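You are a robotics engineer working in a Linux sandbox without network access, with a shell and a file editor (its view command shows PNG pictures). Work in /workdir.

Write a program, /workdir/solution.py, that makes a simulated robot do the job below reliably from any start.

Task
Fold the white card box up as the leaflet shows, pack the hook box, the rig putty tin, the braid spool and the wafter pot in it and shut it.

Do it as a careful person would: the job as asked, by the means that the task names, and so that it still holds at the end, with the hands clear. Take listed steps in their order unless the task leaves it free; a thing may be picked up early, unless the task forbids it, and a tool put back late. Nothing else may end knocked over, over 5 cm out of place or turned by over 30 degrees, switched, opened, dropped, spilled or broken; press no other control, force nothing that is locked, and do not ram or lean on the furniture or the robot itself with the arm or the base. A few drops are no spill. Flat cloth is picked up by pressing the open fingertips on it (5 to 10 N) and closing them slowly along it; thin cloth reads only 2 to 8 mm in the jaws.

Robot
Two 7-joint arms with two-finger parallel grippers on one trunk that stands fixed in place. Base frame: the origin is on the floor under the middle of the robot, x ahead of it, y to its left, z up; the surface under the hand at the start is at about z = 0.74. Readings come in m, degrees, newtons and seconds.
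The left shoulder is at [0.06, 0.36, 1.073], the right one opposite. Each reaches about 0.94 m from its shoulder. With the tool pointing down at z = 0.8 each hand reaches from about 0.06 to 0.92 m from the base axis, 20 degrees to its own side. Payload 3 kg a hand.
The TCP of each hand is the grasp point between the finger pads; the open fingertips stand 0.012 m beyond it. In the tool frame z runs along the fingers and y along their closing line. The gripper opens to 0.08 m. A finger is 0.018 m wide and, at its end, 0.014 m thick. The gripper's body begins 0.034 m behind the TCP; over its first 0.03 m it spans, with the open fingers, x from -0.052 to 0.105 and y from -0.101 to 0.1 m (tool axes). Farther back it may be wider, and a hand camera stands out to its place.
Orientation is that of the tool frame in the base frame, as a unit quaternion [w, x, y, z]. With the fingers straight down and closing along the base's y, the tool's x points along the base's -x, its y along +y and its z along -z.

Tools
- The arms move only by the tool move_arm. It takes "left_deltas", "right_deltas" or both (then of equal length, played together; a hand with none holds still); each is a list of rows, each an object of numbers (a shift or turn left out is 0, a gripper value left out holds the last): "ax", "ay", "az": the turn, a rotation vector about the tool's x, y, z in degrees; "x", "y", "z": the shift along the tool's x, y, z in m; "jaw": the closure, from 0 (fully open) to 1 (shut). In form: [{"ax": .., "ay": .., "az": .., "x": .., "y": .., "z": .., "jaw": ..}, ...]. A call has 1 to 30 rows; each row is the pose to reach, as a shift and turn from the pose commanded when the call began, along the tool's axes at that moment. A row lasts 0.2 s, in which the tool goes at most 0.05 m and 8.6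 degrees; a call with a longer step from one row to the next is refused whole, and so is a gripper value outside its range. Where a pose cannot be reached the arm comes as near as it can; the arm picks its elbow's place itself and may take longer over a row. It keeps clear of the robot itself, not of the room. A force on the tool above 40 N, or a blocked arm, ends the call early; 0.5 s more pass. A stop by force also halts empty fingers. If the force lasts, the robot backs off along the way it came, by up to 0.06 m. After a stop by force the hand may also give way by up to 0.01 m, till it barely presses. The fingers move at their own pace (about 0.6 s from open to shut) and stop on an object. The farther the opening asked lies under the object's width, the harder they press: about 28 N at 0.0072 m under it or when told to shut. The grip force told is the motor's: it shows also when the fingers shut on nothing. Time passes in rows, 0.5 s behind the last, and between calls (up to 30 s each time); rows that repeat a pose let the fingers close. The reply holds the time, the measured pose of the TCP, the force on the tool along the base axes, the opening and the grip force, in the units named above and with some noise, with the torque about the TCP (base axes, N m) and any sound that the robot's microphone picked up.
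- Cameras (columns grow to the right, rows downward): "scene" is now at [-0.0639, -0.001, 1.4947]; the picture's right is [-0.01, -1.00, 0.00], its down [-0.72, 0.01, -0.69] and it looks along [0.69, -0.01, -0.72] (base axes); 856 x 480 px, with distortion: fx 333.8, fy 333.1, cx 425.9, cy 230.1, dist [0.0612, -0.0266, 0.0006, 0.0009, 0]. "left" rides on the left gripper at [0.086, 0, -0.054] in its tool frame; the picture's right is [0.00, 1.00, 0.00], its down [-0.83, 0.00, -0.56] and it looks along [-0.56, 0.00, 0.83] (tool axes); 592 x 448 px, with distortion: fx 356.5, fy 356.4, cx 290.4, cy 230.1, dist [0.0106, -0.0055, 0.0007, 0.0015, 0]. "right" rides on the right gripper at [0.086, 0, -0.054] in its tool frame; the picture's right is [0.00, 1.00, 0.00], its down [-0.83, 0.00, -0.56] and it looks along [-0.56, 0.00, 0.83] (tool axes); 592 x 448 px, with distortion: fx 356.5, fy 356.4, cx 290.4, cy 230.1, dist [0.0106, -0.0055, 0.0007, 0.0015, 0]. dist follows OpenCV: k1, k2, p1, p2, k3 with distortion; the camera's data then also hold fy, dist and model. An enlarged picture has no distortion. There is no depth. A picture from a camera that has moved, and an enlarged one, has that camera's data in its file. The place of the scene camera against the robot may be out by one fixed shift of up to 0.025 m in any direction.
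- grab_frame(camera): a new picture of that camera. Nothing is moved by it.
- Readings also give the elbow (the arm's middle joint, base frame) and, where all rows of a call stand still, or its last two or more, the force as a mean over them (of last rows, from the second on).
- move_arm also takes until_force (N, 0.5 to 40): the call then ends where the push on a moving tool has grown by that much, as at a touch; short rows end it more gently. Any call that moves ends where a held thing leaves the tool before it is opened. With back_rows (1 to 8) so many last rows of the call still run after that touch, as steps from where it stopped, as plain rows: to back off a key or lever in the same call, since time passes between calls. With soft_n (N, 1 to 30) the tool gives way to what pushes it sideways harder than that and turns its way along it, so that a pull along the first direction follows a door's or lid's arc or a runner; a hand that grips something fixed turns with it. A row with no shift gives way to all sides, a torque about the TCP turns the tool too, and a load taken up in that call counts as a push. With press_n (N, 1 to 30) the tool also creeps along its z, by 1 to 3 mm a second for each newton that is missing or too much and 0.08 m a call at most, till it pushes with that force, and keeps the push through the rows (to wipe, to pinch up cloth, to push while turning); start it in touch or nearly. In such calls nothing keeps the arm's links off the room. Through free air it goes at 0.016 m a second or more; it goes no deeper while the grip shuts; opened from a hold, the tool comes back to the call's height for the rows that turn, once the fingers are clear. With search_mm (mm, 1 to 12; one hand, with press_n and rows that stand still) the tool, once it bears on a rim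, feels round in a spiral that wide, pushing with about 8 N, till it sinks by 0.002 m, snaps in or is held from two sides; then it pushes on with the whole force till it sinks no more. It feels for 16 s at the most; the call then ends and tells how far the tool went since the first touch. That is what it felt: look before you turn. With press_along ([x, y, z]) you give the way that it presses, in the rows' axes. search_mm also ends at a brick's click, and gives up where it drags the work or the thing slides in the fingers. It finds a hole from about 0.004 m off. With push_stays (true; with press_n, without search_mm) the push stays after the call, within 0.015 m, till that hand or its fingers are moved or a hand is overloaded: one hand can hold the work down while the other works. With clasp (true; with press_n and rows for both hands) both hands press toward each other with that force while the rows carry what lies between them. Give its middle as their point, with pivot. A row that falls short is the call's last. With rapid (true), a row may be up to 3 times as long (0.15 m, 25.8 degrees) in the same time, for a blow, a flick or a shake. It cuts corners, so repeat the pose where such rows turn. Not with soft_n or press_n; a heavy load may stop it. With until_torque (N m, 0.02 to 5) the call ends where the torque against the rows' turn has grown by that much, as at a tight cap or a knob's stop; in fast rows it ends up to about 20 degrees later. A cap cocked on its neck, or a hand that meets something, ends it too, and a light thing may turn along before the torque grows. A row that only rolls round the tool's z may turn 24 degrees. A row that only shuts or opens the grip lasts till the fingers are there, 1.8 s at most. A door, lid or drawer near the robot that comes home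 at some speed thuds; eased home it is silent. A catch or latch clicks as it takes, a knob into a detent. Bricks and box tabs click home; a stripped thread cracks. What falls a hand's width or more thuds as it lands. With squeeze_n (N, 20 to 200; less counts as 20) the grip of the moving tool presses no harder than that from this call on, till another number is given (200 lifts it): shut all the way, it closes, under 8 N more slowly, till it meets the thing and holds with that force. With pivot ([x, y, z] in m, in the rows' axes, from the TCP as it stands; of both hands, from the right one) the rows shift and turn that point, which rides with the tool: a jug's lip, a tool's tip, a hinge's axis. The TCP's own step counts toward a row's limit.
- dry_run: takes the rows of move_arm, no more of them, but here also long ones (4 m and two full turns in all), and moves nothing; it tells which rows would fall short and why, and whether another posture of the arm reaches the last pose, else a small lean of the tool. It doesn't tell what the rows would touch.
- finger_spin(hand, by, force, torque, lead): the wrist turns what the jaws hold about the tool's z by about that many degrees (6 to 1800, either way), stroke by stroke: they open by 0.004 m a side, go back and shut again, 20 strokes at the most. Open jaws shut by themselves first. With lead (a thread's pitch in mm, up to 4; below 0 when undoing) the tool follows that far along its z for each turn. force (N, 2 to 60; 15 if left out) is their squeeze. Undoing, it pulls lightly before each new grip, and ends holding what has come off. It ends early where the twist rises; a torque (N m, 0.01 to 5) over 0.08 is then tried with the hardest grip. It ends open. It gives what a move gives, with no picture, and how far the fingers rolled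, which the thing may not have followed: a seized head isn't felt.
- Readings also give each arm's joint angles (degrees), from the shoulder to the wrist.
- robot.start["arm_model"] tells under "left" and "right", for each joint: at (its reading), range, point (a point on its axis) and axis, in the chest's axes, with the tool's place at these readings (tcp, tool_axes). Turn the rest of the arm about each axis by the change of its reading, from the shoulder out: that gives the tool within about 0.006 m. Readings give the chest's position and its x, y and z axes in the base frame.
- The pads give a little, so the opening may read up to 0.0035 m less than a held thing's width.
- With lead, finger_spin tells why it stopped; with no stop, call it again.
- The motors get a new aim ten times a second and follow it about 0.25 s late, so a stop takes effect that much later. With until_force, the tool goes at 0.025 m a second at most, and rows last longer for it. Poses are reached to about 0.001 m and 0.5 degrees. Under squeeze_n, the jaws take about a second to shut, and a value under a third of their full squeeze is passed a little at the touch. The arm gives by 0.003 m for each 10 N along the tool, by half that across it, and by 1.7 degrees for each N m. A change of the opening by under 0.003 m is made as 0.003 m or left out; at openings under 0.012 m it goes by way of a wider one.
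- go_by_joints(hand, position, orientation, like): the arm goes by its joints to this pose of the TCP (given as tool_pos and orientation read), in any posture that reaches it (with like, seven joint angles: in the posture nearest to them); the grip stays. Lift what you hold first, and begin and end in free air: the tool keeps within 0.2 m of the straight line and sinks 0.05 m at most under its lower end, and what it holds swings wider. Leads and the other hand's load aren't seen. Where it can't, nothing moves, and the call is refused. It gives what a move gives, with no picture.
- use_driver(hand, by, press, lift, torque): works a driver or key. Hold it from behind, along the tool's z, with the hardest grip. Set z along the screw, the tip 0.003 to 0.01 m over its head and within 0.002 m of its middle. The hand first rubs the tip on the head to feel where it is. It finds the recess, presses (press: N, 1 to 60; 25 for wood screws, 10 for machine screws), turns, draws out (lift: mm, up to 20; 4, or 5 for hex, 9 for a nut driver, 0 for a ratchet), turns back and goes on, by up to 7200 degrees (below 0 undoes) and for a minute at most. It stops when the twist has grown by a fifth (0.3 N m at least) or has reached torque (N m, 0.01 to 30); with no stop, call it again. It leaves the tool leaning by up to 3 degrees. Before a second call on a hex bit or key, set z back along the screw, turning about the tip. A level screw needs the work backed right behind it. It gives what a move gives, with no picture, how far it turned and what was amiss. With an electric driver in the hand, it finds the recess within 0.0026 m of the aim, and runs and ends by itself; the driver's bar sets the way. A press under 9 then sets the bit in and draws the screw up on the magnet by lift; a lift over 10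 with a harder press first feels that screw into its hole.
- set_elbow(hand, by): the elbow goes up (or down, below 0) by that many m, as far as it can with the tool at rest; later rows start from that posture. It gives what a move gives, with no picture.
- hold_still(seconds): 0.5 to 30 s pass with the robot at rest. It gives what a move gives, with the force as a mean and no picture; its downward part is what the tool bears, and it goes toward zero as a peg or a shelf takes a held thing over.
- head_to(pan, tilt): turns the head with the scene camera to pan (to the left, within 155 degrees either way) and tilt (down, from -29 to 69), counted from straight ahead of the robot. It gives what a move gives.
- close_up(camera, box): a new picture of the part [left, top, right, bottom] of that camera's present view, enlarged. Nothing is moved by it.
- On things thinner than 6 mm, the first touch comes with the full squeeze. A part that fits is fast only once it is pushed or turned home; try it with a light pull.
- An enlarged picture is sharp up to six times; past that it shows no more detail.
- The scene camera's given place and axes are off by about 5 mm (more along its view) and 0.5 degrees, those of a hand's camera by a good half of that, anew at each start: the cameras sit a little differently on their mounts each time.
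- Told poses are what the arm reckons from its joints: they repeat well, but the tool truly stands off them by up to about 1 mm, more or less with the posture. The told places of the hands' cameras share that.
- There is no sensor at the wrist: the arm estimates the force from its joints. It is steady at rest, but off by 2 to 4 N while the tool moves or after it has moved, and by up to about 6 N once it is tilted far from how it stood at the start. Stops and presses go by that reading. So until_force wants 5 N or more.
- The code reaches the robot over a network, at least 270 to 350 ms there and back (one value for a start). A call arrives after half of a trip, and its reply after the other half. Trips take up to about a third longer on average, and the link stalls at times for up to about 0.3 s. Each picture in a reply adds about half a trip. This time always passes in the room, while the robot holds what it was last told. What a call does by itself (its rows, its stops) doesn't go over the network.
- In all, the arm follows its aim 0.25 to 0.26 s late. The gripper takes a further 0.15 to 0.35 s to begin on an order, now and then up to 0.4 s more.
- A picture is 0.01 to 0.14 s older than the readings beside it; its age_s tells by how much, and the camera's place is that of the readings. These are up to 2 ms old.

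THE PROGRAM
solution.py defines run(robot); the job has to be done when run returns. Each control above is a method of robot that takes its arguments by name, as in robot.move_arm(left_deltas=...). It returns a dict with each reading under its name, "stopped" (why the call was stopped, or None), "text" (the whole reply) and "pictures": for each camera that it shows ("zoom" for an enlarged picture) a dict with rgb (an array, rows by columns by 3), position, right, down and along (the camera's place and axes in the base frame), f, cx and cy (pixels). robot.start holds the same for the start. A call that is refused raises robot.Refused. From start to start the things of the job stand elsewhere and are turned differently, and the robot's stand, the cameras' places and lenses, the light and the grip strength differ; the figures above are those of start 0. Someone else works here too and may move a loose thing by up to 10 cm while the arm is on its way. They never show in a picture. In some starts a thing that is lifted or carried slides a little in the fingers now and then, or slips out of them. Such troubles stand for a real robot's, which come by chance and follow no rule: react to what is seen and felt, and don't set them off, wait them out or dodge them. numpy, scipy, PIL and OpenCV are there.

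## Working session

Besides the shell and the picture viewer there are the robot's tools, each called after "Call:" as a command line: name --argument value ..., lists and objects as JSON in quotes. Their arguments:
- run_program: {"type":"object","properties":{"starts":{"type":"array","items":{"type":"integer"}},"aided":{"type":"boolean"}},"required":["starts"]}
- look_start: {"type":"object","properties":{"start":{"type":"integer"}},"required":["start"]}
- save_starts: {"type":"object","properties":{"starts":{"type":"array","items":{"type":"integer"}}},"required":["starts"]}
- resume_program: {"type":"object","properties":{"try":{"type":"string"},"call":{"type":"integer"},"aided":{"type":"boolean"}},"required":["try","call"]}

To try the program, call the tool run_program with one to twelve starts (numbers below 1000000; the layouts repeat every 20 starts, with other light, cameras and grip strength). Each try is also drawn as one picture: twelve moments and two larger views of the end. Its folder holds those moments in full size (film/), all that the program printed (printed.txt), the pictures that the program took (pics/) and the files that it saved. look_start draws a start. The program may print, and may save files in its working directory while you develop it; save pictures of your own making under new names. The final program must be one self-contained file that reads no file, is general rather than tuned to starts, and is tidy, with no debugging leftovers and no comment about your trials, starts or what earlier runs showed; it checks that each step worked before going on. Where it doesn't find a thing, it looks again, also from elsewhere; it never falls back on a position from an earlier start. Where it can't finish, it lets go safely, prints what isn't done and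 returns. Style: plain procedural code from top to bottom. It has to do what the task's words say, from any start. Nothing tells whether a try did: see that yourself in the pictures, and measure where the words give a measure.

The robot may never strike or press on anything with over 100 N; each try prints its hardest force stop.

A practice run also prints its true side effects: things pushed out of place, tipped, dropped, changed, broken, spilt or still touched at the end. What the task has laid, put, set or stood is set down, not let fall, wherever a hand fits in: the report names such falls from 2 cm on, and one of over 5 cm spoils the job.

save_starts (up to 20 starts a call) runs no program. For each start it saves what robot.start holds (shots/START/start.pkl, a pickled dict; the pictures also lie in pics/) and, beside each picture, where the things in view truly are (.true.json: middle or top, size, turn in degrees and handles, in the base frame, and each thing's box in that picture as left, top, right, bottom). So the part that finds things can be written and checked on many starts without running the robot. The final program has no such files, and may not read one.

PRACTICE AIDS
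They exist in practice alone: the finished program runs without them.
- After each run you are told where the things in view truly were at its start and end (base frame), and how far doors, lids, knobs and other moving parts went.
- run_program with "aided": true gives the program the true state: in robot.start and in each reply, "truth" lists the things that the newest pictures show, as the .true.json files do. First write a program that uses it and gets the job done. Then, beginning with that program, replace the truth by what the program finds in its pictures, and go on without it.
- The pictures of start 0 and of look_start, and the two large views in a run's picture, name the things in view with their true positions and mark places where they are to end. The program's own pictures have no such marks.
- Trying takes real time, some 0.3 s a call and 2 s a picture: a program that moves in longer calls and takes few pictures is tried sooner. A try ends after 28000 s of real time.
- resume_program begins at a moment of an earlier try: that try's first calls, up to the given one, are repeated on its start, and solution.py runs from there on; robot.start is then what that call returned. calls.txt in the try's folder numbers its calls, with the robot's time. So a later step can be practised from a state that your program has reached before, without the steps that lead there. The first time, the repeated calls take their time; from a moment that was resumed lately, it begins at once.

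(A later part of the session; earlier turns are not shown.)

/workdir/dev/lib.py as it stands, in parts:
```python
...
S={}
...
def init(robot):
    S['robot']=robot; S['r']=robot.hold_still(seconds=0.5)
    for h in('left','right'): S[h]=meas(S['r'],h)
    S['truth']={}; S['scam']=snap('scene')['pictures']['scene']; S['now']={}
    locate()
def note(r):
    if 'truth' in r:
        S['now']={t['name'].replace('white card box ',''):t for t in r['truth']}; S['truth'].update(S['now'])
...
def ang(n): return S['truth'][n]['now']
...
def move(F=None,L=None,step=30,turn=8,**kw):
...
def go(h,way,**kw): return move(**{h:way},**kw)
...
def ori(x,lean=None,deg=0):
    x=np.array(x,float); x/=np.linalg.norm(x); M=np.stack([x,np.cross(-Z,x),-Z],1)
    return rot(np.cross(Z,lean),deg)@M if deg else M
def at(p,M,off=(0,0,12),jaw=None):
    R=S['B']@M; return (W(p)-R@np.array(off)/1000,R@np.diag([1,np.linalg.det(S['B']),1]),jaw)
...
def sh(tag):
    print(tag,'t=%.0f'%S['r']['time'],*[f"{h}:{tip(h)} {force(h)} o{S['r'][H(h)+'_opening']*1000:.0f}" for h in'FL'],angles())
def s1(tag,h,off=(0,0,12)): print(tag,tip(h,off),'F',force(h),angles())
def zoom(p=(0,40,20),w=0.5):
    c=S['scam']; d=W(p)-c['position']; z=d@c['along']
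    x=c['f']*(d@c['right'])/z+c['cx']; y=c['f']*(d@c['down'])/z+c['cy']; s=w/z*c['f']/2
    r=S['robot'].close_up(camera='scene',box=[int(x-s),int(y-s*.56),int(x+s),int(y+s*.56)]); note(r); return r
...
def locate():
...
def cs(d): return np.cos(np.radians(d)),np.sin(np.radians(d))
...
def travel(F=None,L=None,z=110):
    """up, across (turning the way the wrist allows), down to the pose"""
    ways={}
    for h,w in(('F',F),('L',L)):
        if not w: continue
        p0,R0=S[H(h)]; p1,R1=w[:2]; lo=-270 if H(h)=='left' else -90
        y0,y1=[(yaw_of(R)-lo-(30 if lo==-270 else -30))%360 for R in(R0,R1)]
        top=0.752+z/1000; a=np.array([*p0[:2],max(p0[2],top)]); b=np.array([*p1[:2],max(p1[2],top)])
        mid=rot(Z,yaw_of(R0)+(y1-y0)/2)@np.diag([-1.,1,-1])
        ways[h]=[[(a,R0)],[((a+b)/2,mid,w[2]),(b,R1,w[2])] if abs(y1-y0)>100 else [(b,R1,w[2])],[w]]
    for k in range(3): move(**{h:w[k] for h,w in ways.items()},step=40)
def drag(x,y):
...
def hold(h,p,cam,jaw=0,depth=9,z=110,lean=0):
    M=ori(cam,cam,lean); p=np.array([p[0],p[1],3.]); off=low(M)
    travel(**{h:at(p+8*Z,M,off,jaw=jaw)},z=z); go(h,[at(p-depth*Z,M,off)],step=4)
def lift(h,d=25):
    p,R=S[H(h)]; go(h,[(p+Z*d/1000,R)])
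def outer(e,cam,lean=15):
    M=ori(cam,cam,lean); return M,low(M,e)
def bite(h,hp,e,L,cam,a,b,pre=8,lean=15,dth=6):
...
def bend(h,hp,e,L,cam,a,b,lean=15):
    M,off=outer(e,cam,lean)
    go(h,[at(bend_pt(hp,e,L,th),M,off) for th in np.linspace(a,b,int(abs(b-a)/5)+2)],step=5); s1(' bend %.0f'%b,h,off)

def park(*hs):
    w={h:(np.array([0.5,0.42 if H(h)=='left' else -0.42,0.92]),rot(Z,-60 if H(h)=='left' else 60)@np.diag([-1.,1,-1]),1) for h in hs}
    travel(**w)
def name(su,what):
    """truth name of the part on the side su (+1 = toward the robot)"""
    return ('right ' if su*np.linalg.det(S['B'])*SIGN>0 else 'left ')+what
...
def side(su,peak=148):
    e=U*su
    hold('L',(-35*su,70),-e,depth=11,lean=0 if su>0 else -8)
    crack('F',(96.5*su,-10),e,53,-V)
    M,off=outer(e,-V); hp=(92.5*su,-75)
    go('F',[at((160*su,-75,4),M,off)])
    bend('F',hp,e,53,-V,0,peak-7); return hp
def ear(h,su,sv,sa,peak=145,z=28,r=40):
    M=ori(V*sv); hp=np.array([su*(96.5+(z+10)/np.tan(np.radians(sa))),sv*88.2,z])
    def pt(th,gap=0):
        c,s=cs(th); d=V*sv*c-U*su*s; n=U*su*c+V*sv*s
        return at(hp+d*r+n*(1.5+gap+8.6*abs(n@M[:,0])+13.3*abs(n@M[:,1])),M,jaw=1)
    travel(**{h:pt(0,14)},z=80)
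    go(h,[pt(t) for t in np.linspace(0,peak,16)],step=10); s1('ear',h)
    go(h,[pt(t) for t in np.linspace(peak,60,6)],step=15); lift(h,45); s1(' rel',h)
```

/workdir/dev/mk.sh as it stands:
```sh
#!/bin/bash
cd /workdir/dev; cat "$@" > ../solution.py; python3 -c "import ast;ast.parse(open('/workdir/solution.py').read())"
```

Call:
run_program --starts '[0]' --aided true

```text
start 0: the program ran to its end; ended at 126 s after 42 calls; force stops 1, the hardest at 42 N; side effects: dp box is still touched; dp box back is still touched; picture: runs/022_start0/film.png
truly, at the start (base frame, m): white card box middle [0.614, 0.031, 0.741], turned 167.0 degrees; hook box middle [0.766, -0.426, 0.749], turned 150.0 degrees; white card box inside top [0.614, 0.029, 0.743], turned 167.0 degrees; rig putty tin middle [0.815, -0.316, 0.749], turned 7.0 degrees; braid spool middle [0.492, 0.287, 0.749], turned -140.0 degrees; wafter pot middle [0.818, 0.241, 0.753], turned 23.0 degrees; white card box right front ear middle [0.521, 0.173, 0.741], turned to -0.0 degrees (shut 90.0, open 0.0); white card box right side middle [0.494, 0.059, 0.741], turned to 0.0 degrees (shut 90.0, open 0.0); white card box wall top middle [0.648, 0.175, 0.741], turned to -0.0 degrees (shut 90.0, open 0.0); white card box front wall middle [0.641, 0.146, 0.741], turned to -0.0 degrees (shut 90.0, open 0.0); white card box inner wall middle [0.655, 0.204, 0.741], turned to -0.0 degrees (shut 90.0, open 0.0); white card box left lid wing middle [0.67, -0.223, 0.741], turned to 0.0 degrees (shut 90.0, open 0.0); white card box lid middle [0.561, -0.194, 0.741], turned to 0.0 degrees (shut 90.0, open 0.0); white card box lid flap middle [0.536, -0.3, 0.741], turned to 0.0 degrees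 (shut 90.0, open 0.0); white card box left back ear middle [0.707, -0.112, 0.741], turned to 0.0 degrees (shut 90.0, open 0.0); white card box back wall middle [0.587, -0.084, 0.741], turned to -0.0 degrees (shut 90.0, open 0.0)
truly, at the end (base frame, m): white card box middle [0.614, 0.04, 0.741], turned 174.0 degrees; hook box middle [0.766, -0.426, 0.749], turned 150.0 degrees; white card box inside top [0.614, 0.038, 0.743], turned 174.0 degrees; rig putty tin middle [0.815, -0.316, 0.749], turned 7.0 degrees; braid spool middle [0.492, 0.287, 0.749], turned -140.0 degrees; wafter pot middle [0.818, 0.241, 0.753], turned 23.0 degrees; white card box left side middle [0.737, 0.028, 0.742], turned to 0.0 degrees (shut 90.0, open 0.0); white card box back wall middle [0.603, -0.078, 0.741], turned to -0.0 degrees (shut 90.0, open 0.0); white card box right back ear middle [0.502, -0.068, 0.768], turned to -1.3 degrees (shut 90.0, open 0.0); white card box right side middle [0.514, 0.049, 0.768], turned to 80.4 degrees (shut 90.0, open 0.0); white card box left front ear middle [0.748, 0.145, 0.742], turned to 0.0 degrees (shut 90.0, open 0.0); white card box left back ear middle [0.725, -0.089, 0.742], turned to 0.0 degrees (shut 90.0, open 0.0); white card box lid middle [0.592, -0.19, 0.741], turned to 0.0 degrees (shut 90.0, open 0.0); leaflet middle [0.938, -0.044, 0.873], turned -92.0 degrees; white card box right lid wing middle [0.479, -0.183, 0.742], turned to 0.0 degrees (shut 90.0, open 0.0); white card box front wall middle [0.626, 0.157, 0.742], turned to 0.0 degrees (shut 90.0, open 0.0)
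truly, parts that move: white card box right front ear turns from 90 (shut) to 0 (open) degrees: -0 at the start, -1.9 to -0 on the way, -1.3 at the end; white card box right side turns from 90 (shut) to 0 (open) degrees: 0 at the start, 0 to 135.3 on the way, 80.4 at the end; white card box wall top turns from 90 (shut) to 0 (open) degrees: -0 at the start, -0 to -0 on the way, -0 at the end; white card box front wall turns from 90 (shut) to 0 (open) degrees: -0 at the start, -0 to -0 on the way, 0 at the end; white card box inner wall turns from 90 (shut) to 0 (open) degrees: -0 at the start, -0 to -0 on the way, 0 at the end; white card box left lid wing turns from 90 (shut) to 0 (open) degrees: 0 at the start, 0 to 0 on the way, 0 at the end; white card box lid turns from 90 (shut) to 0 (open) degrees: 0 at the start, 0 to 0 on the way, 0 at the end; white card box lid flap turns from 90 (shut) to 0 (open) degrees: 0 at the start, 0 to 0 on the way, 0 at the end
moved [-7.7  1.9] yaw 4.8
right side
 bite [157.4 -10.3   4.9] F [ 0.3  0.4 -0.9] rs=5.8
 bite [157.4 -10.6   4.3] F [-0.   0.4 -1.6] rs=20.9
 bend 141 [ 62.2 -74.3  30.5] F [3.1 1.3 4.2] rbe=-0.5 rfe=-0.5 rs=134.5
 bend 50 [119.6 -75.   32.6] F [-0.5  1.9 -0.4] rbe=-0.6 rfe=-0.6 rs=69.8
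 bend 141 [ 62.2 -74.6  30. ] F [3.1 1.8 5. ] rbe=-1.3 rfe=-1.3 rs=135.1
 bend 50 [119.4 -74.7  32.5] F [-0.7  1.5  0.8] rbe=-1.3 rfe=-1.3 rs=73.9
 bend 141 [ 62.4 -74.6  29.5] F [2.5 1.9 4.3] rbe=-1.7 rfe=-1.7 rs=135.3
 bend 50 [119.8 -74.3  32.3] F [-0.1  0.1 -0.7] rbe=-1.3 rfe=-1.3 rs=80.5
moved [-4.5 -1.3] yaw 0.6
RESYNC left [ 1.2 -0.6 18. ] stopped in row 3 (left hand): the force on the tool passed its limit at 42 N (the readings are from after the stop); the commanded pose is now the measured one []
STOP t=126 F:[-171.1   -1.2   26.2] [-0.1  0.8 -0.2] o10 L:[42.  69.8  4.5] [0.2 0.2 2.5] o80 rbe=-1.3 rs=80.4
```

```bash
cd /workdir; cat > dev/e13.py <<'EOF'

def main(robot):
    init(robot)
    drag(0.47,0.04); park('F','L'); zoom(); locate()
    hp=side(1); robot.hold_still(seconds=30); bend('F',hp,U,53,-V,141,50)
    bend('F',hp,U,53,-V,50,141); robot.hold_still(seconds=30); bend('F',hp,U,53,-V,141,50)
    park('F','L'); zoom(); locate()
    hp=side(-1); robot.hold_still(seconds=5); bend('F',hp,-U,53,-V,141,50)
    for k in range(3): bend('F',hp,-U,53,-V,50,141); bend('F',hp,-U,53,-V,141,50)
    park('F','L'); zoom(); locate(); sh('sides')
    hold('L',(0,230),V,depth=7)
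    for su in(1,-1): ear('F',su,-1,ang(name(su,'side')))
    park('F','L'); zoom(); locate(); sh('front ears')
    hold('F',(0,-180),-V,depth=7)
    for su in(1,-1): ear('L',su,1,ang(name(su,'side')))
    park('F','L'); zoom(); locate(); sh('back ears')
EOF
dev/mk.sh lib.py e13.py
```

```text
(no output)
```

Call:
run_program --starts '[0]' --aided true

```text
start 0: the program ran to its end; ended at 294 s after 97 calls; force stops 0; side effects: none; picture: runs/023_start0/film.png
truly, at the start (base frame, m): white card box middle [0.614, 0.031, 0.741], turned 167.0 degrees; hook box middle [0.766, -0.426, 0.749], turned 150.0 degrees; white card box inside top [0.614, 0.029, 0.743], turned 167.0 degrees; rig putty tin middle [0.815, -0.316, 0.749], turned 7.0 degrees; braid spool middle [0.492, 0.287, 0.749], turned -140.0 degrees; wafter pot middle [0.818, 0.241, 0.753], turned 23.0 degrees; white card box right front ear middle [0.521, 0.173, 0.741], turned to -0.0 degrees (shut 90.0, open 0.0); white card box right side middle [0.494, 0.059, 0.741], turned to 0.0 degrees (shut 90.0, open 0.0); white card box wall top middle [0.648, 0.175, 0.741], turned to -0.0 degrees (shut 90.0, open 0.0); white card box front wall middle [0.641, 0.146, 0.741], turned to -0.0 degrees (shut 90.0, open 0.0); white card box inner wall middle [0.655, 0.204, 0.741], turned to -0.0 degrees (shut 90.0, open 0.0); white card box left lid wing middle [0.67, -0.223, 0.741], turned to 0.0 degrees (shut 90.0, open 0.0); white card box lid middle [0.561, -0.194, 0.741], turned to 0.0 degrees (shut 90.0, open 0.0); white card box lid flap middle [0.536, -0.3, 0.741], turned to 0.0 degrees (shut 90.0, open 0.0); white card box left back ear middle [0.707, -0.112, 0.741],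 turned to 0.0 degrees (shut 90.0, open 0.0); white card box back wall middle [0.587, -0.084, 0.741], turned to -0.0 degrees (shut 90.0, open 0.0)
truly, at the end (base frame, m): white card box middle [0.552, 0.042, 0.742], turned 179.0 degrees; hook box middle [0.766, -0.426, 0.749], turned 150.0 degrees; white card box inside top [0.552, 0.04, 0.743], turned 179.0 degrees; rig putty tin middle [0.815, -0.316, 0.749], turned 7.0 degrees; braid spool middle [0.492, 0.287, 0.749], turned -140.0 degrees; wafter pot middle [0.818, 0.241, 0.753], turned 23.0 degrees; white card box lid flap middle [0.547, -0.298, 0.742], turned to 0.1 degrees (shut 90.0, open 0.0); white card box inner wall middle [0.554, 0.22, 0.742], turned to 0.1 degrees (shut 90.0, open 0.0); white card box lid middle [0.549, -0.189, 0.741], turned to 0.0 degrees (shut 90.0, open 0.0); white card box wall top middle [0.553, 0.19, 0.742], turned to -0.0 degrees (shut 90.0, open 0.0); white card box right lid wing middle [0.436, -0.191, 0.742], turned to 0.1 degrees (shut 90.0, open 0.0); white card box right front ear middle [0.454, 0.161, 0.768], turned to 3.6 degrees (shut 90.0, open 0.0); white card box front wall middle [0.553, 0.16, 0.742], turned to -0.1 degrees (shut 90.0, open 0.0); white card box left lid wing middle [0.661, -0.194, 0.742], turned to 0.1 degrees (shut 90.0, open 0.0); white card box left front ear middle [0.656, 0.158, 0.767], turned to -0.5 degrees (shut 90.0, open 0.0); white card box right back ear middle [0.452, -0.074, 0.768], turned to 4.9 degrees (shut 90.0, open 0.0)
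truly, parts that move: white card box right front ear turns from 90 (shut) to 0 (open) degrees: -0 at the start, -2.4 to 6.4 on the way, 3.6 at the end; white card box right side turns from 90 (shut) to 0 (open) degrees: 0 at the start, 0 to 135.6 on the way, 80.7 at the end; white card box wall top turns from 90 (shut) to 0 (open) degrees: -0 at the start, -0.1 to 1 on the way, -0 at the end; white card box front wall turns from 90 (shut) to 0 (open) degrees: -0 at the start, -0.2 to 1.8 on the way, -0.1 at the end; white card box inner wall turns from 90 (shut) to 0 (open) degrees: -0 at the start, -0 to 1.3 on the way, 0.1 at the end; white card box left lid wing turns from 90 (shut) to 0 (open) degrees: 0 at the start, 0 to 0.1 on the way, 0.1 at the end; white card box lid turns from 90 (shut) to 0 (open) degrees: 0 at the start, 0 to 6.4 on the way, 0 at the end; white card box lid flap turns from 90 (shut) to 0 (open) degrees: 0 at the start, 0 to 0.1 on the way, 0.1 at the end
oved [-21.1   0.4] yaw 3.5
 bite [157.3 -10.3   4.4] F [-0.7  0.5 -0.6] rs=6.2
 bite [157.1 -10.1   4.2] F [-0.9  1.2 -0.1] rs=21.1
 bend 141 [ 62.3 -74.7  30.3] F [3.7 1.4 4.3] rbe=-0.9 rfe=-0.8 rs=134.8
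 bend 50 [119.5 -75.2  32.7] F [-0.4  0.7  0.6] rbe=-1.4 rfe=-1.4 rs=80.3
 bend 141 [ 62.1 -74.7  29.7] F [3.7 0.7 4.7] rbe=-2.0 rfe=-2.0 rs=135.5
 bend 50 [119.5 -75.1  32.8] F [-0.4  1.5  0.2] rbe=-1.2 rfe=-1.2 rs=80.7
moved [-4.4 -1.6] yaw 0.7
 bite [-157.3   -9.6    4. ] F [0.3 1.3 1.3] ls=9.5 rbe=-1.2 rfe=-1.2 rs=80.6
 bite [-157.5   -9.5    5.1] F [-0.5  0.7 -0.3] ls=25.1 rbe=-1.2 rfe=-1.2 rs=80.6
 bend 141 [-65.3 -75.1  30.9] F [-6.7  0.3  1.9] lbe=-1.3 lfe=-1.2 ls=135.2 rbe=-1.2 rs=80.6
 bend 50 [-119.5  -74.9   33. ] F [-0.2  0.4  1.7] lbe=-1.2 lfe=-1.2 ls=79.3 rbe=-1.2 rs=80.6
 bend 141 [-64.9 -74.6  30.6] F [-4.8  0.9  1.8] lbe=-2.7 lfe=-2.7 ls=136.1 rbe=-1.2 rs=80.6
 bend 50 [-119.   -74.6   32.7] F [0.4 1.2 0.7] lbe=-1.1 lfe=-1.2 ls=80.0 rbe=-1.2 rs=80.6
 bend 141 [-64.7 -74.6  31. ] F [-4.   0.9  3.4] lbe=-2.6 lfe=-2.7 ls=136.0 rbe=-1.2 rs=80.6
 bend 50 [-118.8  -74.8   32.9] F [ 1.1  0.7 -0.7] lbe=-1.2 lfe=-1.2 ls=80.3 rbe=-1.2 rs=80.6
 bend 141 [-65.  -74.6  31. ] F [-5.7 -0.4  3.5] lbe=-2.7 lfe=-2.7 ls=136.1 rbe=-1.2 rs=80.6
 bend 50 [-119.5  -75.2   32.7] F [ 0.  -0.2  0.2] lbe=-1.2 lfe=-1.2 ls=80.6 rbe=-1.2 rs=80.6
moved [ 0.1 -1.9] yaw -0.7
sides t=219 F:[  19.1 -376.4  168.1] [ 0.5  1.2 -0.3] o0 L:[-32.5 461.8 168.4] [-1.5  0.6 -0.3] o0 lbe=-1.2 lfe=-1.2 rfe=-1.2
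ear [ 65.8 -65.5  29.5] F [ 1.6 -1.9  1.7] rbe=-1.3 rfe=0.8 rs=124.8 wt=1.0
 rel [  76.5 -121.6   73.7] F [ 0.7  1.  -0.2] rbe=-1.2 rfe=4.5 rs=80.8 wt=0.8
ear [-65.8 -65.5  28.7] F [ 0.9  0.9 -1. ] bw=-0.5 fw=0.9 iw=1.2 lfe=-0.5 ls=76.3 wt=0.8
 rel [ -76.6 -121.7   73.3] F [1.7 0.6 0.2] bw=-0.5 fw=0.9 iw=1.2 lfe=-0.5 rbe=-1.2 wt=0.8
moved [-24.8   7. ] yaw 5.3
front ears t=255 F:[  78.8 -378.2  168.4] [1.5 1.6 0.5] o0 L:[-50.6 451.8 168.4] [-0.7  1.1 -1.2] o0 fw=0.9 iw=1.2 lbe=-1.2 lfe=-0.5 rfe=4.5 wt=0.8
ear [65.5 67.2 28.3] F [ 0.6  5.7 -0.5] lfe=-0.5 rbe=2.7 rfe=3.6 rs=111.3
 rel [ 76.3 122.1  72.4] F [-2.   2.  -0.9] lfe=-0.5 rbe=5.0 rfe=3.6 rs=80.7
ear [-68.5  65.1  28.1] F [-0.4  2.3 -0.9] lbe=-1.2 lfe=-0.5 ls=76.3 rbe=4.9 rfe=3.6 rs=80.7
 rel [-78.2 122.4  72.7] F [-2.   0.9 -2. ] lbe=-1.2 lfe=-0.5 rbe=4.9 rfe=3.6
moved [-30.3 -12.8] yaw -8.1
back ears t=293 F:[  57.3 -376.7  168.4] [-0.2  2.3 -0.7] o0 L:[ 45.6 462.8 168.4] [-1.1  1.1 -1.2] o0 lfe=-0.5 rbe=4.9 rfe=3.6
```

```bash
cd /workdir; python3 - <<'EOF'
s=open('dev/lib.py').read()
i=s.index('def ear(h')
s=s[:i]+'''def wait(t): S['r']=S['robot'].hold_still(seconds=t); note(S['r'])
def jaw(w): return 1-w/80
def ear(h,su,sv,peak=144,z=30,r=44):
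    hp=np.array([su*97.5,sv*88.2,z])
    def pt(th,j=None,du=0):
        c,s=cs(th); d=V*sv*c-U*su*s
        return at(hp+d*r+U*su*du,ori(d),jaw=j)
    travel(**{h:pt(0,jaw(40),4)},z=80)
    go(h,[pt(0,1,2),pt(0,1),pt(0,1),pt(0,1),pt(0,1)]); s1('pinch',h)
    go(h,[pt(t) for t in np.linspace(0,peak,20)[1:]]); wait(5); s1('ear',h)
    go(h,[pt(t) for t in np.linspace(peak,peak*0.6,9)[1:]]+[pt(peak*0.6,jaw(30))]*4); lift(h,45); s1(' rel',h)
'''
s=s.replace("""    bend('F',hp,e,53,-V,0,peak-7); return hp""","""    bend('F',hp,e,53,-V,0,peak-7); wait(6); bend('F',hp,e,53,-V,peak-7,50)""")
open('dev/lib.py','w').write(s)
EOF
cat > dev/e13.py <<'EOF'

def main(robot):
    init(robot)
    drag(0.46,0.04); park('F','L'); zoom(); locate()
    for su in(1,-1): side(su); park('F','L'); zoom(); locate()
    hold('L',(0,200),V,depth=10)
    for su in(1,-1): ear('F',su,-1)
    park('F','L'); zoom(); locate(); sh('front ears')
    hold('F',(0,-150),-V,depth=10)
    for su in(1,-1): ear('L',su,1)
    park('F','L'); zoom(); locate(); sh('back ears')
EOF
dev/mk.sh lib.py e13.py
```

```text
(no output)
```

Call:
run_program --starts '[0]' --aided true

```text
start 0: the program ran to its end; ended at 244 s after 96 calls; force stops 0; side effects: none; picture: runs/024_start0/film.png
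truly, at the start (base frame, m): white card box middle [0.614, 0.031, 0.741], turned 167.0 degrees; hook box middle [0.766, -0.426, 0.749], turned 150.0 degrees; white card box inside top [0.614, 0.029, 0.743], turned 167.0 degrees; rig putty tin middle [0.815, -0.316, 0.749], turned 7.0 degrees; braid spool middle [0.492, 0.287, 0.749], turned -140.0 degrees; wafter pot middle [0.818, 0.241, 0.753], turned 23.0 degrees; white card box right front ear middle [0.521, 0.173, 0.741], turned to -0.0 degrees (shut 90.0, open 0.0); white card box right side middle [0.494, 0.059, 0.741], turned to 0.0 degrees (shut 90.0, open 0.0); white card box wall top middle [0.648, 0.175, 0.741], turned to -0.0 degrees (shut 90.0, open 0.0); white card box front wall middle [0.641, 0.146, 0.741], turned to -0.0 degrees (shut 90.0, open 0.0); white card box inner wall middle [0.655, 0.204, 0.741], turned to -0.0 degrees (shut 90.0, open 0.0); white card box left lid wing middle [0.67, -0.223, 0.741], turned to 0.0 degrees (shut 90.0, open 0.0); white card box lid middle [0.561, -0.194, 0.741], turned to 0.0 degrees (shut 90.0, open 0.0); white card box lid flap middle [0.536, -0.3, 0.741], turned to 0.0 degrees (shut 90.0, open 0.0); white card box left back ear middle [0.707, -0.112, 0.741], turned to 0.0 degrees (shut 90.0, open 0.0); white card box back wall middle [0.587, -0.084, 0.741], turned to -0.0 degrees (shut 90.0, open 0.0)
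truly, at the end (base frame, m): white card box middle [0.487, 0.043, 0.742], turned 177.0 degrees; hook box middle [0.766, -0.426, 0.749], turned 150.0 degrees; white card box inside top [0.487, 0.041, 0.743], turned 177.0 degrees; rig putty tin middle [0.815, -0.316, 0.749], turned 7.0 degrees; braid spool middle [0.492, 0.287, 0.749], turned -140.0 degrees; wafter pot middle [0.818, 0.241, 0.753], turned 23.0 degrees; white card box lid flap middle [0.468, -0.297, 0.742], turned to 0.0 degrees (shut 90.0, open 0.0); white card box inner wall middle [0.497, 0.22, 0.742], turned to 0.1 degrees (shut 90.0, open 0.0); white card box wall top middle [0.495, 0.191, 0.742], turned to -0.0 degrees (shut 90.0, open 0.0); white card box lid middle [0.474, -0.188, 0.741], turned to 0.1 degrees (shut 90.0, open 0.0); white card box left lid wing middle [0.586, -0.198, 0.742], turned to 0.1 degrees (shut 90.0, open 0.0); white card box front wall middle [0.493, 0.161, 0.742], turned to 0.0 degrees (shut 90.0, open 0.0); white card box right lid wing middle [0.361, -0.185, 0.742], turned to 0.1 degrees (shut 90.0, open 0.0); white card box right front ear middle [0.419, 0.138, 0.773], turned to 84.1 degrees (shut 90.0, open 0.0); white card box left front ear middle [0.564, 0.129, 0.773], turned to 84.4 degrees (shut 90.0, open 0.0); white card box back wall middle [0.48, -0.075, 0.742], turned to -0.1 degrees (shut 90.0, open 0.0)
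truly, parts that move: white card box right front ear turns from 90 (shut) to 0 (open) degrees: -0 at the start, -1.4 to 144 on the way, 84.1 at the end; white card box right side turns from 90 (shut) to 0 (open) degrees: 0 at the start, 0 to 135 on the way, 79.5 at the end; white card box wall top turns from 90 (shut) to 0 (open) degrees: -0 at the start, -0 to 0.5 on the way, -0 at the end; white card box front wall turns from 90 (shut) to 0 (open) degrees: -0 at the start, -0.7 to 0.2 on the way, 0 at the end; white card box inner wall turns from 90 (shut) to 0 (open) degrees: -0 at the start, -0 to 0.1 on the way, 0.1 at the end; white card box left lid wing turns from 90 (shut) to 0 (open) degrees: 0 at the start, 0 to 0.1 on the way, 0.1 at the end; white card box lid turns from 90 (shut) to 0 (open) degrees: 0 at the start, 0 to 0.2 on the way, 0.1 at the end; white card box lid flap turns from 90 (shut) to 0 (open) degrees: 0 at the start, 0 to 0 on the way, 0 at the end
moved [-21.4   0.1] yaw 3.5
 bite [157.3  -9.8   3.9] F [ 0.9  0.5 -0.2] rs=7.0
 bite [157.   -9.6   4.4] F [-0.5  0.9 -0.7] rs=22.3
 bend 141 [ 61.9 -74.4  30.6] F [2.7 2.9 4.4] rbe=-0.7 rfe=-0.7 rs=134.7
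 bend 50 [119.6 -75.4  32.6] F [ 0.8  0.5 -0.2] rbe=-1.4 rfe=-1.4 rs=79.1
moved [-4.2 -1. ] yaw 0.6
 bite [-157.8  -10.7    4.3] F [-1.1  0.9 -0.4] ls=9.1 rbe=-1.4 rfe=-1.4 rs=79.1
 bite [-157.8  -10.5    4.5] F [0.2 1.  0.3] ls=25.0 rbe=-1.4 rfe=-1.4 rs=79.1
 bend 141 [-64.7 -75.2  30.7] F [-6.6  0.4  1.7] lbe=-1.6 lfe=-1.6 ls=135.5 rbe=-1.4 rs=79.1
 bend 50 [-119.   -74.8   33.2] F [-0.   0.6  0.3] lbe=-1.2 lfe=-1.2 ls=80.0 rbe=-1.4 rs=79.1
moved [ 0.7 -1.7] yaw -1.0
pinch [  96.9 -132.3   30.7] F [ 1.6  0.8 -0.2] lbe=-1.2 rbe=-1.3
ear [ 70.6 -53.7  30.7] F [ 1.2 -3.3  2.1] lbe=-1.2 rbe=-1.3 rfe=144.0 rs=90.2
 rel [ 52.4 -91.4  75.7] F [-0.3  0.9  0.5] lbe=-1.2 rbe=-1.3 rfe=84.1 rs=79.3
pinch [ -97.4 -132.4   30.7] F [ 0.1  1.5 -0.1] lbe=-1.2 rbe=-1.3
ear [-71.5 -52.6  30.7] F [ 0.9 -1.7  0.8] lbe=-1.2 lfe=144.4 ls=90.0 rbe=-1.3
 rel [-53.5 -91.   75.3] F [ 0.5  0.  -1.1] lbe=-1.2 lfe=84.5 ls=80.2 rbe=-1.3
moved [-1.  -0.6] yaw 0.0
front ears t=184 F:[   6.2 -377.5  167.8] [0.5 0.2 1.3] o0 L:[-38.8 461.7 168.2] [-0.6 -0.2 -1.6] o0 lbe=-1.2 lfe=84.5 rfe=84.1
pinch [ 97.5 133.   30. ] F [-1.8  3.7 -1.2] lfe=84.5 rfe=84.1 rs=89.8
ear [71.7 50.5 30.7] F [-4.1 -2.9 -0.5] fw=-0.7 lbe=-1.2 lfe=84.5 ls=80.2 rbe=144.6 rfe=84.1 rs=89.0 wt=0.5
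 rel [53.7 91.6 75.4] F [-2.4  0.9 -2.3] lbe=-1.2 lfe=84.5 rbe=84.6 rfe=84.1 rs=79.6
pinch [-97.  132.1  29.9] F [-0.2 -0.2 -0.2] lbe=-0.9 lfe=84.4 ls=89.2 rfe=84.1
ear [-71.9  53.5  30.2] F [-1.6  4.7  0.1] lbe=144.2 lfe=84.4 ls=89.4 rbe=84.6 rfe=84.1 rs=79.5
 rel [-53.8  91.   75.1] F [-1.6  0.1 -0.9] lbe=84.3 lfe=84.4 ls=80.4 rbe=84.6 rfe=84.1
moved [-0.9  0.1] yaw 0.1
back ears t=244 F:[   8.2 -377.6  168.1] [ 1.3 -0.1  0.1] o0 L:[-39.2 461.2 168.2] [-1.5  1.1 -0.1] o0 lfe=84.4 rfe=84.1
```

```bash
cd /workdir; sed -i 's/def angles(): return .*/HIDE=set()\ndef angles(): return " ".join(f"{short(n)}={t[chr(110)+chr(111)+chr(119)]:.0f}" for n,t in sorted(S["now"].items()) if "now" in t and abs(t["now"])>0.9 and short(n) not in HIDE)/' dev/lib.py
cat > dev/e14.py <<'EOF'

def main(robot):
    init(robot); zoom(); locate(); HIDE.update(('lbe','rbe'))
    hold('L',(0,35),V,depth=10); sh('hold')
    e=-V; hp=np.array([0,-91.5,0]); L=112; M,off=outer(e,U,0)
    travel(F=at(hp+e*(L+7)+6*Z,M,off,1))
    bite('F',hp,e,L,U,0,27,pre=6,lean=0,dth=3)
    zoom((0,-100,30),0.4); sh('')
    z0=2; a=10; c0,s0=cs(a)
    go('F',[at(hp+e*(L+4)+z0*Z,M,off),at(hp+e*(L*c0-6)+z0*Z,M,off)],step=4); s1('in','F',off)
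    for th in range(20,90,10):
        c,s=cs(th); go('F',[at(hp+e*((L-th*0.1)*c-6)+(z0+(L-th*0.1)*(s-s0))*Z,M,off)],step=6); s1(th,'F',off)
    zoom((0,-100,30),0.4); sh('')
EOF
dev/mk.sh lib.py e14.py
```

```text
(no output)
```

Call:
resume_program --try "024_start0" --call 96 --aided true

```text
start 0: the program ran to its end; ended at 260 s after 11 calls; force stops 1, the hardest at 144 N; side effects: dp box is still touched; dp braid is still touched; picture: runs/025_start0/film.png
truly, at the start (base frame, m): white card box middle [0.614, 0.031, 0.741], turned 167.0 degrees; hook box middle [0.766, -0.426, 0.749], turned 150.0 degrees; white card box inside top [0.614, 0.029, 0.743], turned 167.0 degrees; rig putty tin middle [0.815, -0.316, 0.749], turned 7.0 degrees; braid spool middle [0.492, 0.287, 0.749], turned -140.0 degrees; wafter pot middle [0.818, 0.241, 0.753], turned 23.0 degrees; white card box right front ear middle [0.521, 0.173, 0.741], turned to -0.0 degrees (shut 90.0, open 0.0); white card box right side middle [0.494, 0.059, 0.741], turned to 0.0 degrees (shut 90.0, open 0.0); white card box wall top middle [0.648, 0.175, 0.741], turned to -0.0 degrees (shut 90.0, open 0.0); white card box front wall middle [0.641, 0.146, 0.741], turned to -0.0 degrees (shut 90.0, open 0.0); white card box inner wall middle [0.655, 0.204, 0.741], turned to -0.0 degrees (shut 90.0, open 0.0); white card box left lid wing middle [0.67, -0.223, 0.741], turned to 0.0 degrees (shut 90.0, open 0.0); white card box lid middle [0.561, -0.194, 0.741], turned to 0.0 degrees (shut 90.0, open 0.0); white card box lid flap middle [0.536, -0.3, 0.741], turned to 0.0 degrees (shut 90.0, open 0.0); white card box left back ear middle [0.707, -0.112, 0.741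], turned to 0.0 degrees (shut 90.0, open 0.0); white card box back wall middle [0.587, -0.084, 0.741], turned to -0.0 degrees (shut 90.0, open 0.0)
truly, at the end (base frame, m): white card box middle [0.487, 0.043, 0.741], turned 177.0 degrees; hook box middle [0.766, -0.426, 0.749], turned 150.0 degrees; white card box inside top [0.487, 0.041, 0.743], turned 177.0 degrees; braid spool middle [0.493, 0.288, 0.749], turned -140.0 degrees; wafter pot middle [0.818, 0.241, 0.753], turned 23.0 degrees; white card box inner wall middle [0.497, 0.22, 0.742], turned to 0.1 degrees (shut 90.0, open 0.0); white card box wall top middle [0.496, 0.191, 0.742], turned to -0.0 degrees (shut 90.0, open 0.0); white card box back wall middle [0.481, -0.075, 0.741], turned to -0.0 degrees (shut 90.0, open 0.0); white card box left back ear middle [0.554, -0.052, 0.772], turned to 84.3 degrees (shut 90.0, open 0.0); white card box right back ear middle [0.41, -0.044, 0.773], turned to 84.6 degrees (shut 90.0, open 0.0); white card box left side middle [0.588, 0.037, 0.768], turned to 80.4 degrees (shut 90.0, open 0.0); white card box front wall middle [0.494, 0.161, 0.742], turned to 0.0 degrees (shut 90.0, open 0.0); white card box right side middle [0.386, 0.049, 0.768], turned to 79.5 degrees (shut 90.0, open 0.0); white card box left front ear middle [0.564, 0.13, 0.772], turned to 84.4 degrees (shut 90.0, open 0.0); white card box right front ear middle [0.42, 0.138, 0.773], turned to 84.1 degrees (shut 90.0, open 0.0); white card box lid middle [0.474, -0.188, 0.741], turned to 0.0 degrees (shut 90.0, open 0.0)
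truly, parts that move: white card box right front ear turns from 90 (shut) to 0 (open) degrees: -0 at the start, -1.4 to 144 on the way, 84.1 at the end; white card box right side turns from 90 (shut) to 0 (open) degrees: 0 at the start, 0 to 135 on the way, 79.5 at the end; white card box wall top turns from 90 (shut) to 0 (open) degrees: -0 at the start, -0 to 0.5 on the way, -0 at the end; white card box front wall turns from 90 (shut) to 0 (open) degrees: -0 at the start, -0.7 to 0.2 on the way, 0 at the end; white card box inner wall turns from 90 (shut) to 0 (open) degrees: -0 at the start, -0 to 0.1 on the way, 0.1 at the end; white card box left lid wing turns from 90 (shut) to 0 (open) degrees: 0 at the start, 0 to 0.1 on the way, 0.1 at the end; white card box lid turns from 90 (shut) to 0 (open) degrees: 0 at the start, 0 to 0.2 on the way, 0 at the end; white card box lid flap turns from 90 (shut) to 0 (open) degrees: 0 at the start, 0 to 0 on the way, 0 at the end
moved [0. 0.] yaw -0.0
hold t=254 F:[   8.7 -377.2  168.6] [ 0.6 -0.2  1.1] o0 L:[-1.6 36.   2.9] [ 4.4  9.5 25.7] o80 lfe=84 ls=80 rfe=84 rs=80
RESYNC left [ 1.4 -0.7 11.9] stopped in row 3 (left hand): the force on the tool passed its limit at 144 N (the readings are from after the stop); the commanded pose is now the measured one []
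STOP t=260 F:[  -1.4 -223.1   17.9] [2.2 0.8 3.8] o0 L:[-1.8 35.4  3.2] [-1.7  1.5 -0.2] o80 lfe=84 ls=80 rfe=84 rs=80
```

```bash
cd /workdir; python3 - <<'EOF'
s=open('dev/lib.py').read()
s=s.replace("    for k in range(3): move(**{h:w[k] for h,w in ways.items()},step=40)","    for k in range(3): move(**{h:w[k] for h,w in ways.items()},step=40 if k<2 else 10)")
open('dev/lib.py','w').write(s)
s=open('dev/e13.py').read().replace('drag(0.46,0.04)','drag(0.46,-0.01)')
s+=open('dev/e14.py').read().replace("def main(robot):\n    init(robot); zoom(); locate(); ","    print('CALL'); ")
open('dev/e15.py','w').write(s)
EOF
dev/mk.sh lib.py e15.py
```

```text
(no output)
```

Call:
run_program --starts '[0]' --aided true

```text
start 0: the program ran to its end; ended at 294 s after 114 calls; force stops 0; side effects: dp box is still touched; picture: runs/026_start0/film.png
truly, at the start (base frame, m): white card box middle [0.614, 0.031, 0.741], turned 167.0 degrees; hook box middle [0.766, -0.426, 0.749], turned 150.0 degrees; white card box inside top [0.614, 0.029, 0.743], turned 167.0 degrees; rig putty tin middle [0.815, -0.316, 0.749], turned 7.0 degrees; braid spool middle [0.492, 0.287, 0.749], turned -140.0 degrees; wafter pot middle [0.818, 0.241, 0.753], turned 23.0 degrees; white card box right front ear middle [0.521, 0.173, 0.741], turned to -0.0 degrees (shut 90.0, open 0.0); white card box right side middle [0.494, 0.059, 0.741], turned to 0.0 degrees (shut 90.0, open 0.0); white card box wall top middle [0.648, 0.175, 0.741], turned to -0.0 degrees (shut 90.0, open 0.0); white card box front wall middle [0.641, 0.146, 0.741], turned to -0.0 degrees (shut 90.0, open 0.0); white card box inner wall middle [0.655, 0.204, 0.741], turned to -0.0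 degrees (shut 90.0, open 0.0); white card box left lid wing middle [0.67, -0.223, 0.741], turned to 0.0 degrees (shut 90.0, open 0.0); white card box lid middle [0.561, -0.194, 0.741], turned to 0.0 degrees (shut 90.0, open 0.0); white card box lid flap middle [0.536, -0.3, 0.741], turned to 0.0 degrees (shut 90.0, open 0.0); white card box left back ear middle [0.707, -0.112, 0.741], turned to 0.0 degrees (shut 90.0, open 0.0); white card box back wall middle [0.587, -0.084, 0.741], turned to -0.0 degrees (shut 90.0, open 0.0)
truly, at the end (base frame, m): white card box middle [0.488, -0.004, 0.741], turned 177.0 degrees; hook box middle [0.766, -0.426, 0.749], turned 150.0 degrees; white card box inside top [0.488, -0.005, 0.743], turned 177.0 degrees; braid spool middle [0.492, 0.287, 0.749], turned -140.0 degrees; wafter pot middle [0.818, 0.241, 0.753], turned 23.0 degrees; white card box back wall middle [0.483, -0.122, 0.741], turned to 0.0 degrees (shut 90.0, open 0.0); white card box left back ear middle [0.556, -0.098, 0.772], turned to 84.4 degrees (shut 90.0, open 0.0); white card box right back ear middle [0.412, -0.091, 0.773], turned to 84.4 degrees (shut 90.0, open 0.0); white card box front wall middle [0.494, 0.114, 0.742], turned to 0.0 degrees (shut 90.0, open 0.0); white card box right front ear middle [0.421, 0.091, 0.773], turned to 84.1 degrees (shut 90.0, open 0.0); white card box left front ear middle [0.565, 0.084, 0.772], turned to 84.4 degrees (shut 90.0, open 0.0); white card box wall top middle [0.496, 0.144, 0.742], turned to -0.0 degrees (shut 90.0, open 0.0); white card box left side middle [0.589, -0.009, 0.768], turned to 80.6 degrees (shut 90.0, open 0.0); white card box right side middle [0.387, 0.001, 0.768], turned to 79.8 degrees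 (shut 90.0, open 0.0); white card box inner wall middle [0.497, 0.174, 0.742], turned to 0.0 degrees (shut 90.0, open 0.0); white card box lid middle [0.477, -0.235, 0.741], turned to -0.0 degrees (shut 90.0, open 0.0)
truly, parts that move: white card box right front ear turns from 90 (shut) to 0 (open) degrees: -0 at the start, -2.2 to 143.9 on the way, 84.1 at the end; white card box right side turns from 90 (shut) to 0 (open) degrees: 0 at the start, 0 to 135.5 on the way, 79.8 at the end; white card box wall top turns from 90 (shut) to 0 (open) degrees: -0 at the start, -0 to 0.1 on the way, -0 at the end; white card box front wall turns from 90 (shut) to 0 (open) degrees: -0 at the start, -0.1 to 0.2 on the way, 0 at the end; white card box inner wall turns from 90 (shut) to 0 (open) degrees: -0 at the start, -0 to 0.3 on the way, 0 at the end; white card box left lid wing turns from 90 (shut) to 0 (open) degrees: 0 at the start, 0 to 0.1 on the way, 0.1 at the end; white card box lid turns from 90 (shut) to 0 (open) degrees: 0 at the start, 0 to 0.4 on the way, -0 at the end; white card box lid flap turns from 90 (shut) to 0 (open) degrees: 0 at the start, 0 to 0.4 on the way, 0.3 at the end
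e=-1 rs=79
moved [-4.4 -0.2] yaw 0.6
 bite [-157.7  -10.3    4.9] F [-0.5  1.8  0.6] ls=9 rbe=-1 rfe=-1 rs=79
 bite [-158.    -9.9    4.7] F [0.1 0.7 0.4] ls=25 rbe=-1 rfe=-1 rs=79
 bend 141 [-65.6 -74.7  30.3] F [-7.4  1.7  3. ] lbe=-2 lfe=-2 ls=136 rbe=-1 rs=79
 bend 50 [-119.1  -74.3   32.3] F [ 1.2  0.8 -0.2] lbe=-1 lfe=-1 ls=80 rbe=-1 rs=79
moved [ 0.1 -2.1] yaw -0.7
pinch [  97.7 -132.8   30.7] F [-0.4  0.5 -1.1] lbe=-1 rbe=-1
ear [ 70.8 -52.8  30.6] F [-0.4  0.9 -0.4] lbe=-1 rbe=-1 rfe=144 rs=90
 rel [ 53.5 -91.5  75.2] F [0.8 1.5 0. ] lbe=-1 rbe=-1 rfe=84 rs=80
pinch [ -97.9 -132.7   30.6] F [ 1.  -1.6  1.4] lbe=-1 rbe=-1
ear [-71.8 -53.   30.3] F [1.5 0.1 3.5] lbe=-1 lfe=144 ls=90 rbe=-1
 rel [-53.5 -90.2  75.3] F [-0.1  1.2 -0.3] lbe=-1 lfe=84 ls=80 rbe=-1
moved [-1.3 -0.8] yaw 0.2
front ears t=197 F:[   8.4 -423.5  168.1] [1.3 0.8 1. ] o0 L:[-35.7 414.9 168.8] [-0.7  0.9 -1.4] o0 lbe=-1 rbe=-1
pinch [ 97.3 132.7  30.3] F [-1.   0.5 -0.5] lfe=84 rfe=84 rs=90
ear [71.2 52.4 30.2] F [-4.4 -2.2  1.1] lbe=-1 lfe=84 ls=80 rbe=144 rfe=84 rs=90
 rel [53.5 91.6 75.2] F [-0.8  1.4 -2.1] lbe=-1 lfe=84 rbe=84 rfe=84 rs=80
pinch [-97.5 132.4  30. ] F [-1.5 -0.6  0. ] lfe=84 ls=90 rfe=84
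ear [-72.2  53.2  30. ] F [ 1.   3.5 -0.1] lbe=144 lfe=84 ls=90 rbe=84 rfe=84 rs=80
 rel [-53.2  91.3  75.7] F [-1.1  0.3 -2. ] lbe=84 lfe=84 ls=81 rbe=84 rfe=84
moved [-1.2  0.7] yaw -0.1
back ears t=258 F:[   8.9 -424.4  168.6] [-0.3  0.8  0.7] o0 L:[-34.9 414.4 168.2] [-0.9  0.8 -1. ] o0 lbe=84 rfe=84
CALL
hold t=267 F:[   9.5 -424.3  168.9] [ 1.   0.7 -0.6] o0 L:[-1.2 35.3  2.9] [ 4.2  8.1 23.7] o80 lfe=84 ls=81 rfe=84 rs=80
 bite [   0.5 -211.1    5.4] F [0.3 1.4 1.1] lfe=84 ls=81 rfe=84 rs=80
 t=280 F:[   0.5 -224.4    5.4] [0.3 1.4 1.1] o0 L:[-1.8 34.8  3.1] [ 3.   7.4 23.6] o80 lfe=84 ls=81 rfe=84 rs=80
in [  -0.  -195.4    3.2] F [0.4 0.6 0. ] lfe=84 ls=81 rfe=84 rs=80
20 [   0.4 -188.6   21.2] F [1.1 1.4 0.4] lfe=84 ls=81 rfe=84 rs=80
30 [   0.1 -180.    38.5] F [0.7 0.4 1.1] lfe=84 ls=81 rfe=84 rs=80
40 [   0.1 -167.4   53.1] F [-0.1  0.8 -0.9] lfe=84 ls=81 rfe=84 rs=80
50 [   0.5 -153.8   66.3] F [ 0.8  0.3 -0.3] lfe=84 ls=81 rfe=84 rs=80
60 [   0.6 -138.1   75.8] F [ 1.  -0.6 -0.3] lfe=84 ls=81 rfe=84 rs=80
70 [   0.3 -120.7   83.4] F [-0.3  1.9 -1.4] lfe=84 ls=81 rfe=84 rs=80
80 [   0.4 -103.1   87. ] F [-0.   0.7 -1.3] lfe=84 ls=81 rfe=84 rs=80
 t=294 F:[   0.4 -116.4   87. ] [-0.   0.7 -1.3] o0 L:[-2.1 34.2  3.2] [ 1.1  5.8 22.2] o80 lfe=84 ls=81 rfe=84 rs=80
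```

```bash
cd /workdir; grep -n "close_up" runs/026_start0/calls.txt | tail -4; cat > dev/e14.py <<'EOF'

def main(robot):
    init(robot); zoom(); locate(); HIDE.update(('lbe','rbe'))
    hold('L',(0,35),V,depth=10); sh('hold')
    e=-V; hp=np.array([0,-91.5,0]); L=112; M,off=outer(e,U,0)
    travel(F=at(hp+e*(L+7)+6*Z,M,off,1)); zoom((0,-180,0),0.25); locate()
    HIDE.update(('lfe','rfe','ls','rs')); pre=9
    go('F',[at(hp+e*(L+5)-0.5*Z,M,off),at(hp+e*(L-pre)-0.5*Z,M,off)],step=1.3); s1('in','F',off)
    for th in range(3,34,5):
        c,s=cs(th); go('F',[at(hp+e*(L*c-pre)+(L*s-0.5)*Z,M,off)],step=6); s1(th,'F',off)
        if th==13: zoom((0,-160,20),0.25)
    zoom((0,-160,30),0.25); sh('')
EOF
dev/mk.sh lib.py e14.py
```

```text
72:72 197.2 s close_up
96:96 258.6 s close_up
105:105 280.4 s close_up
114:114 294.1 s close_up
```

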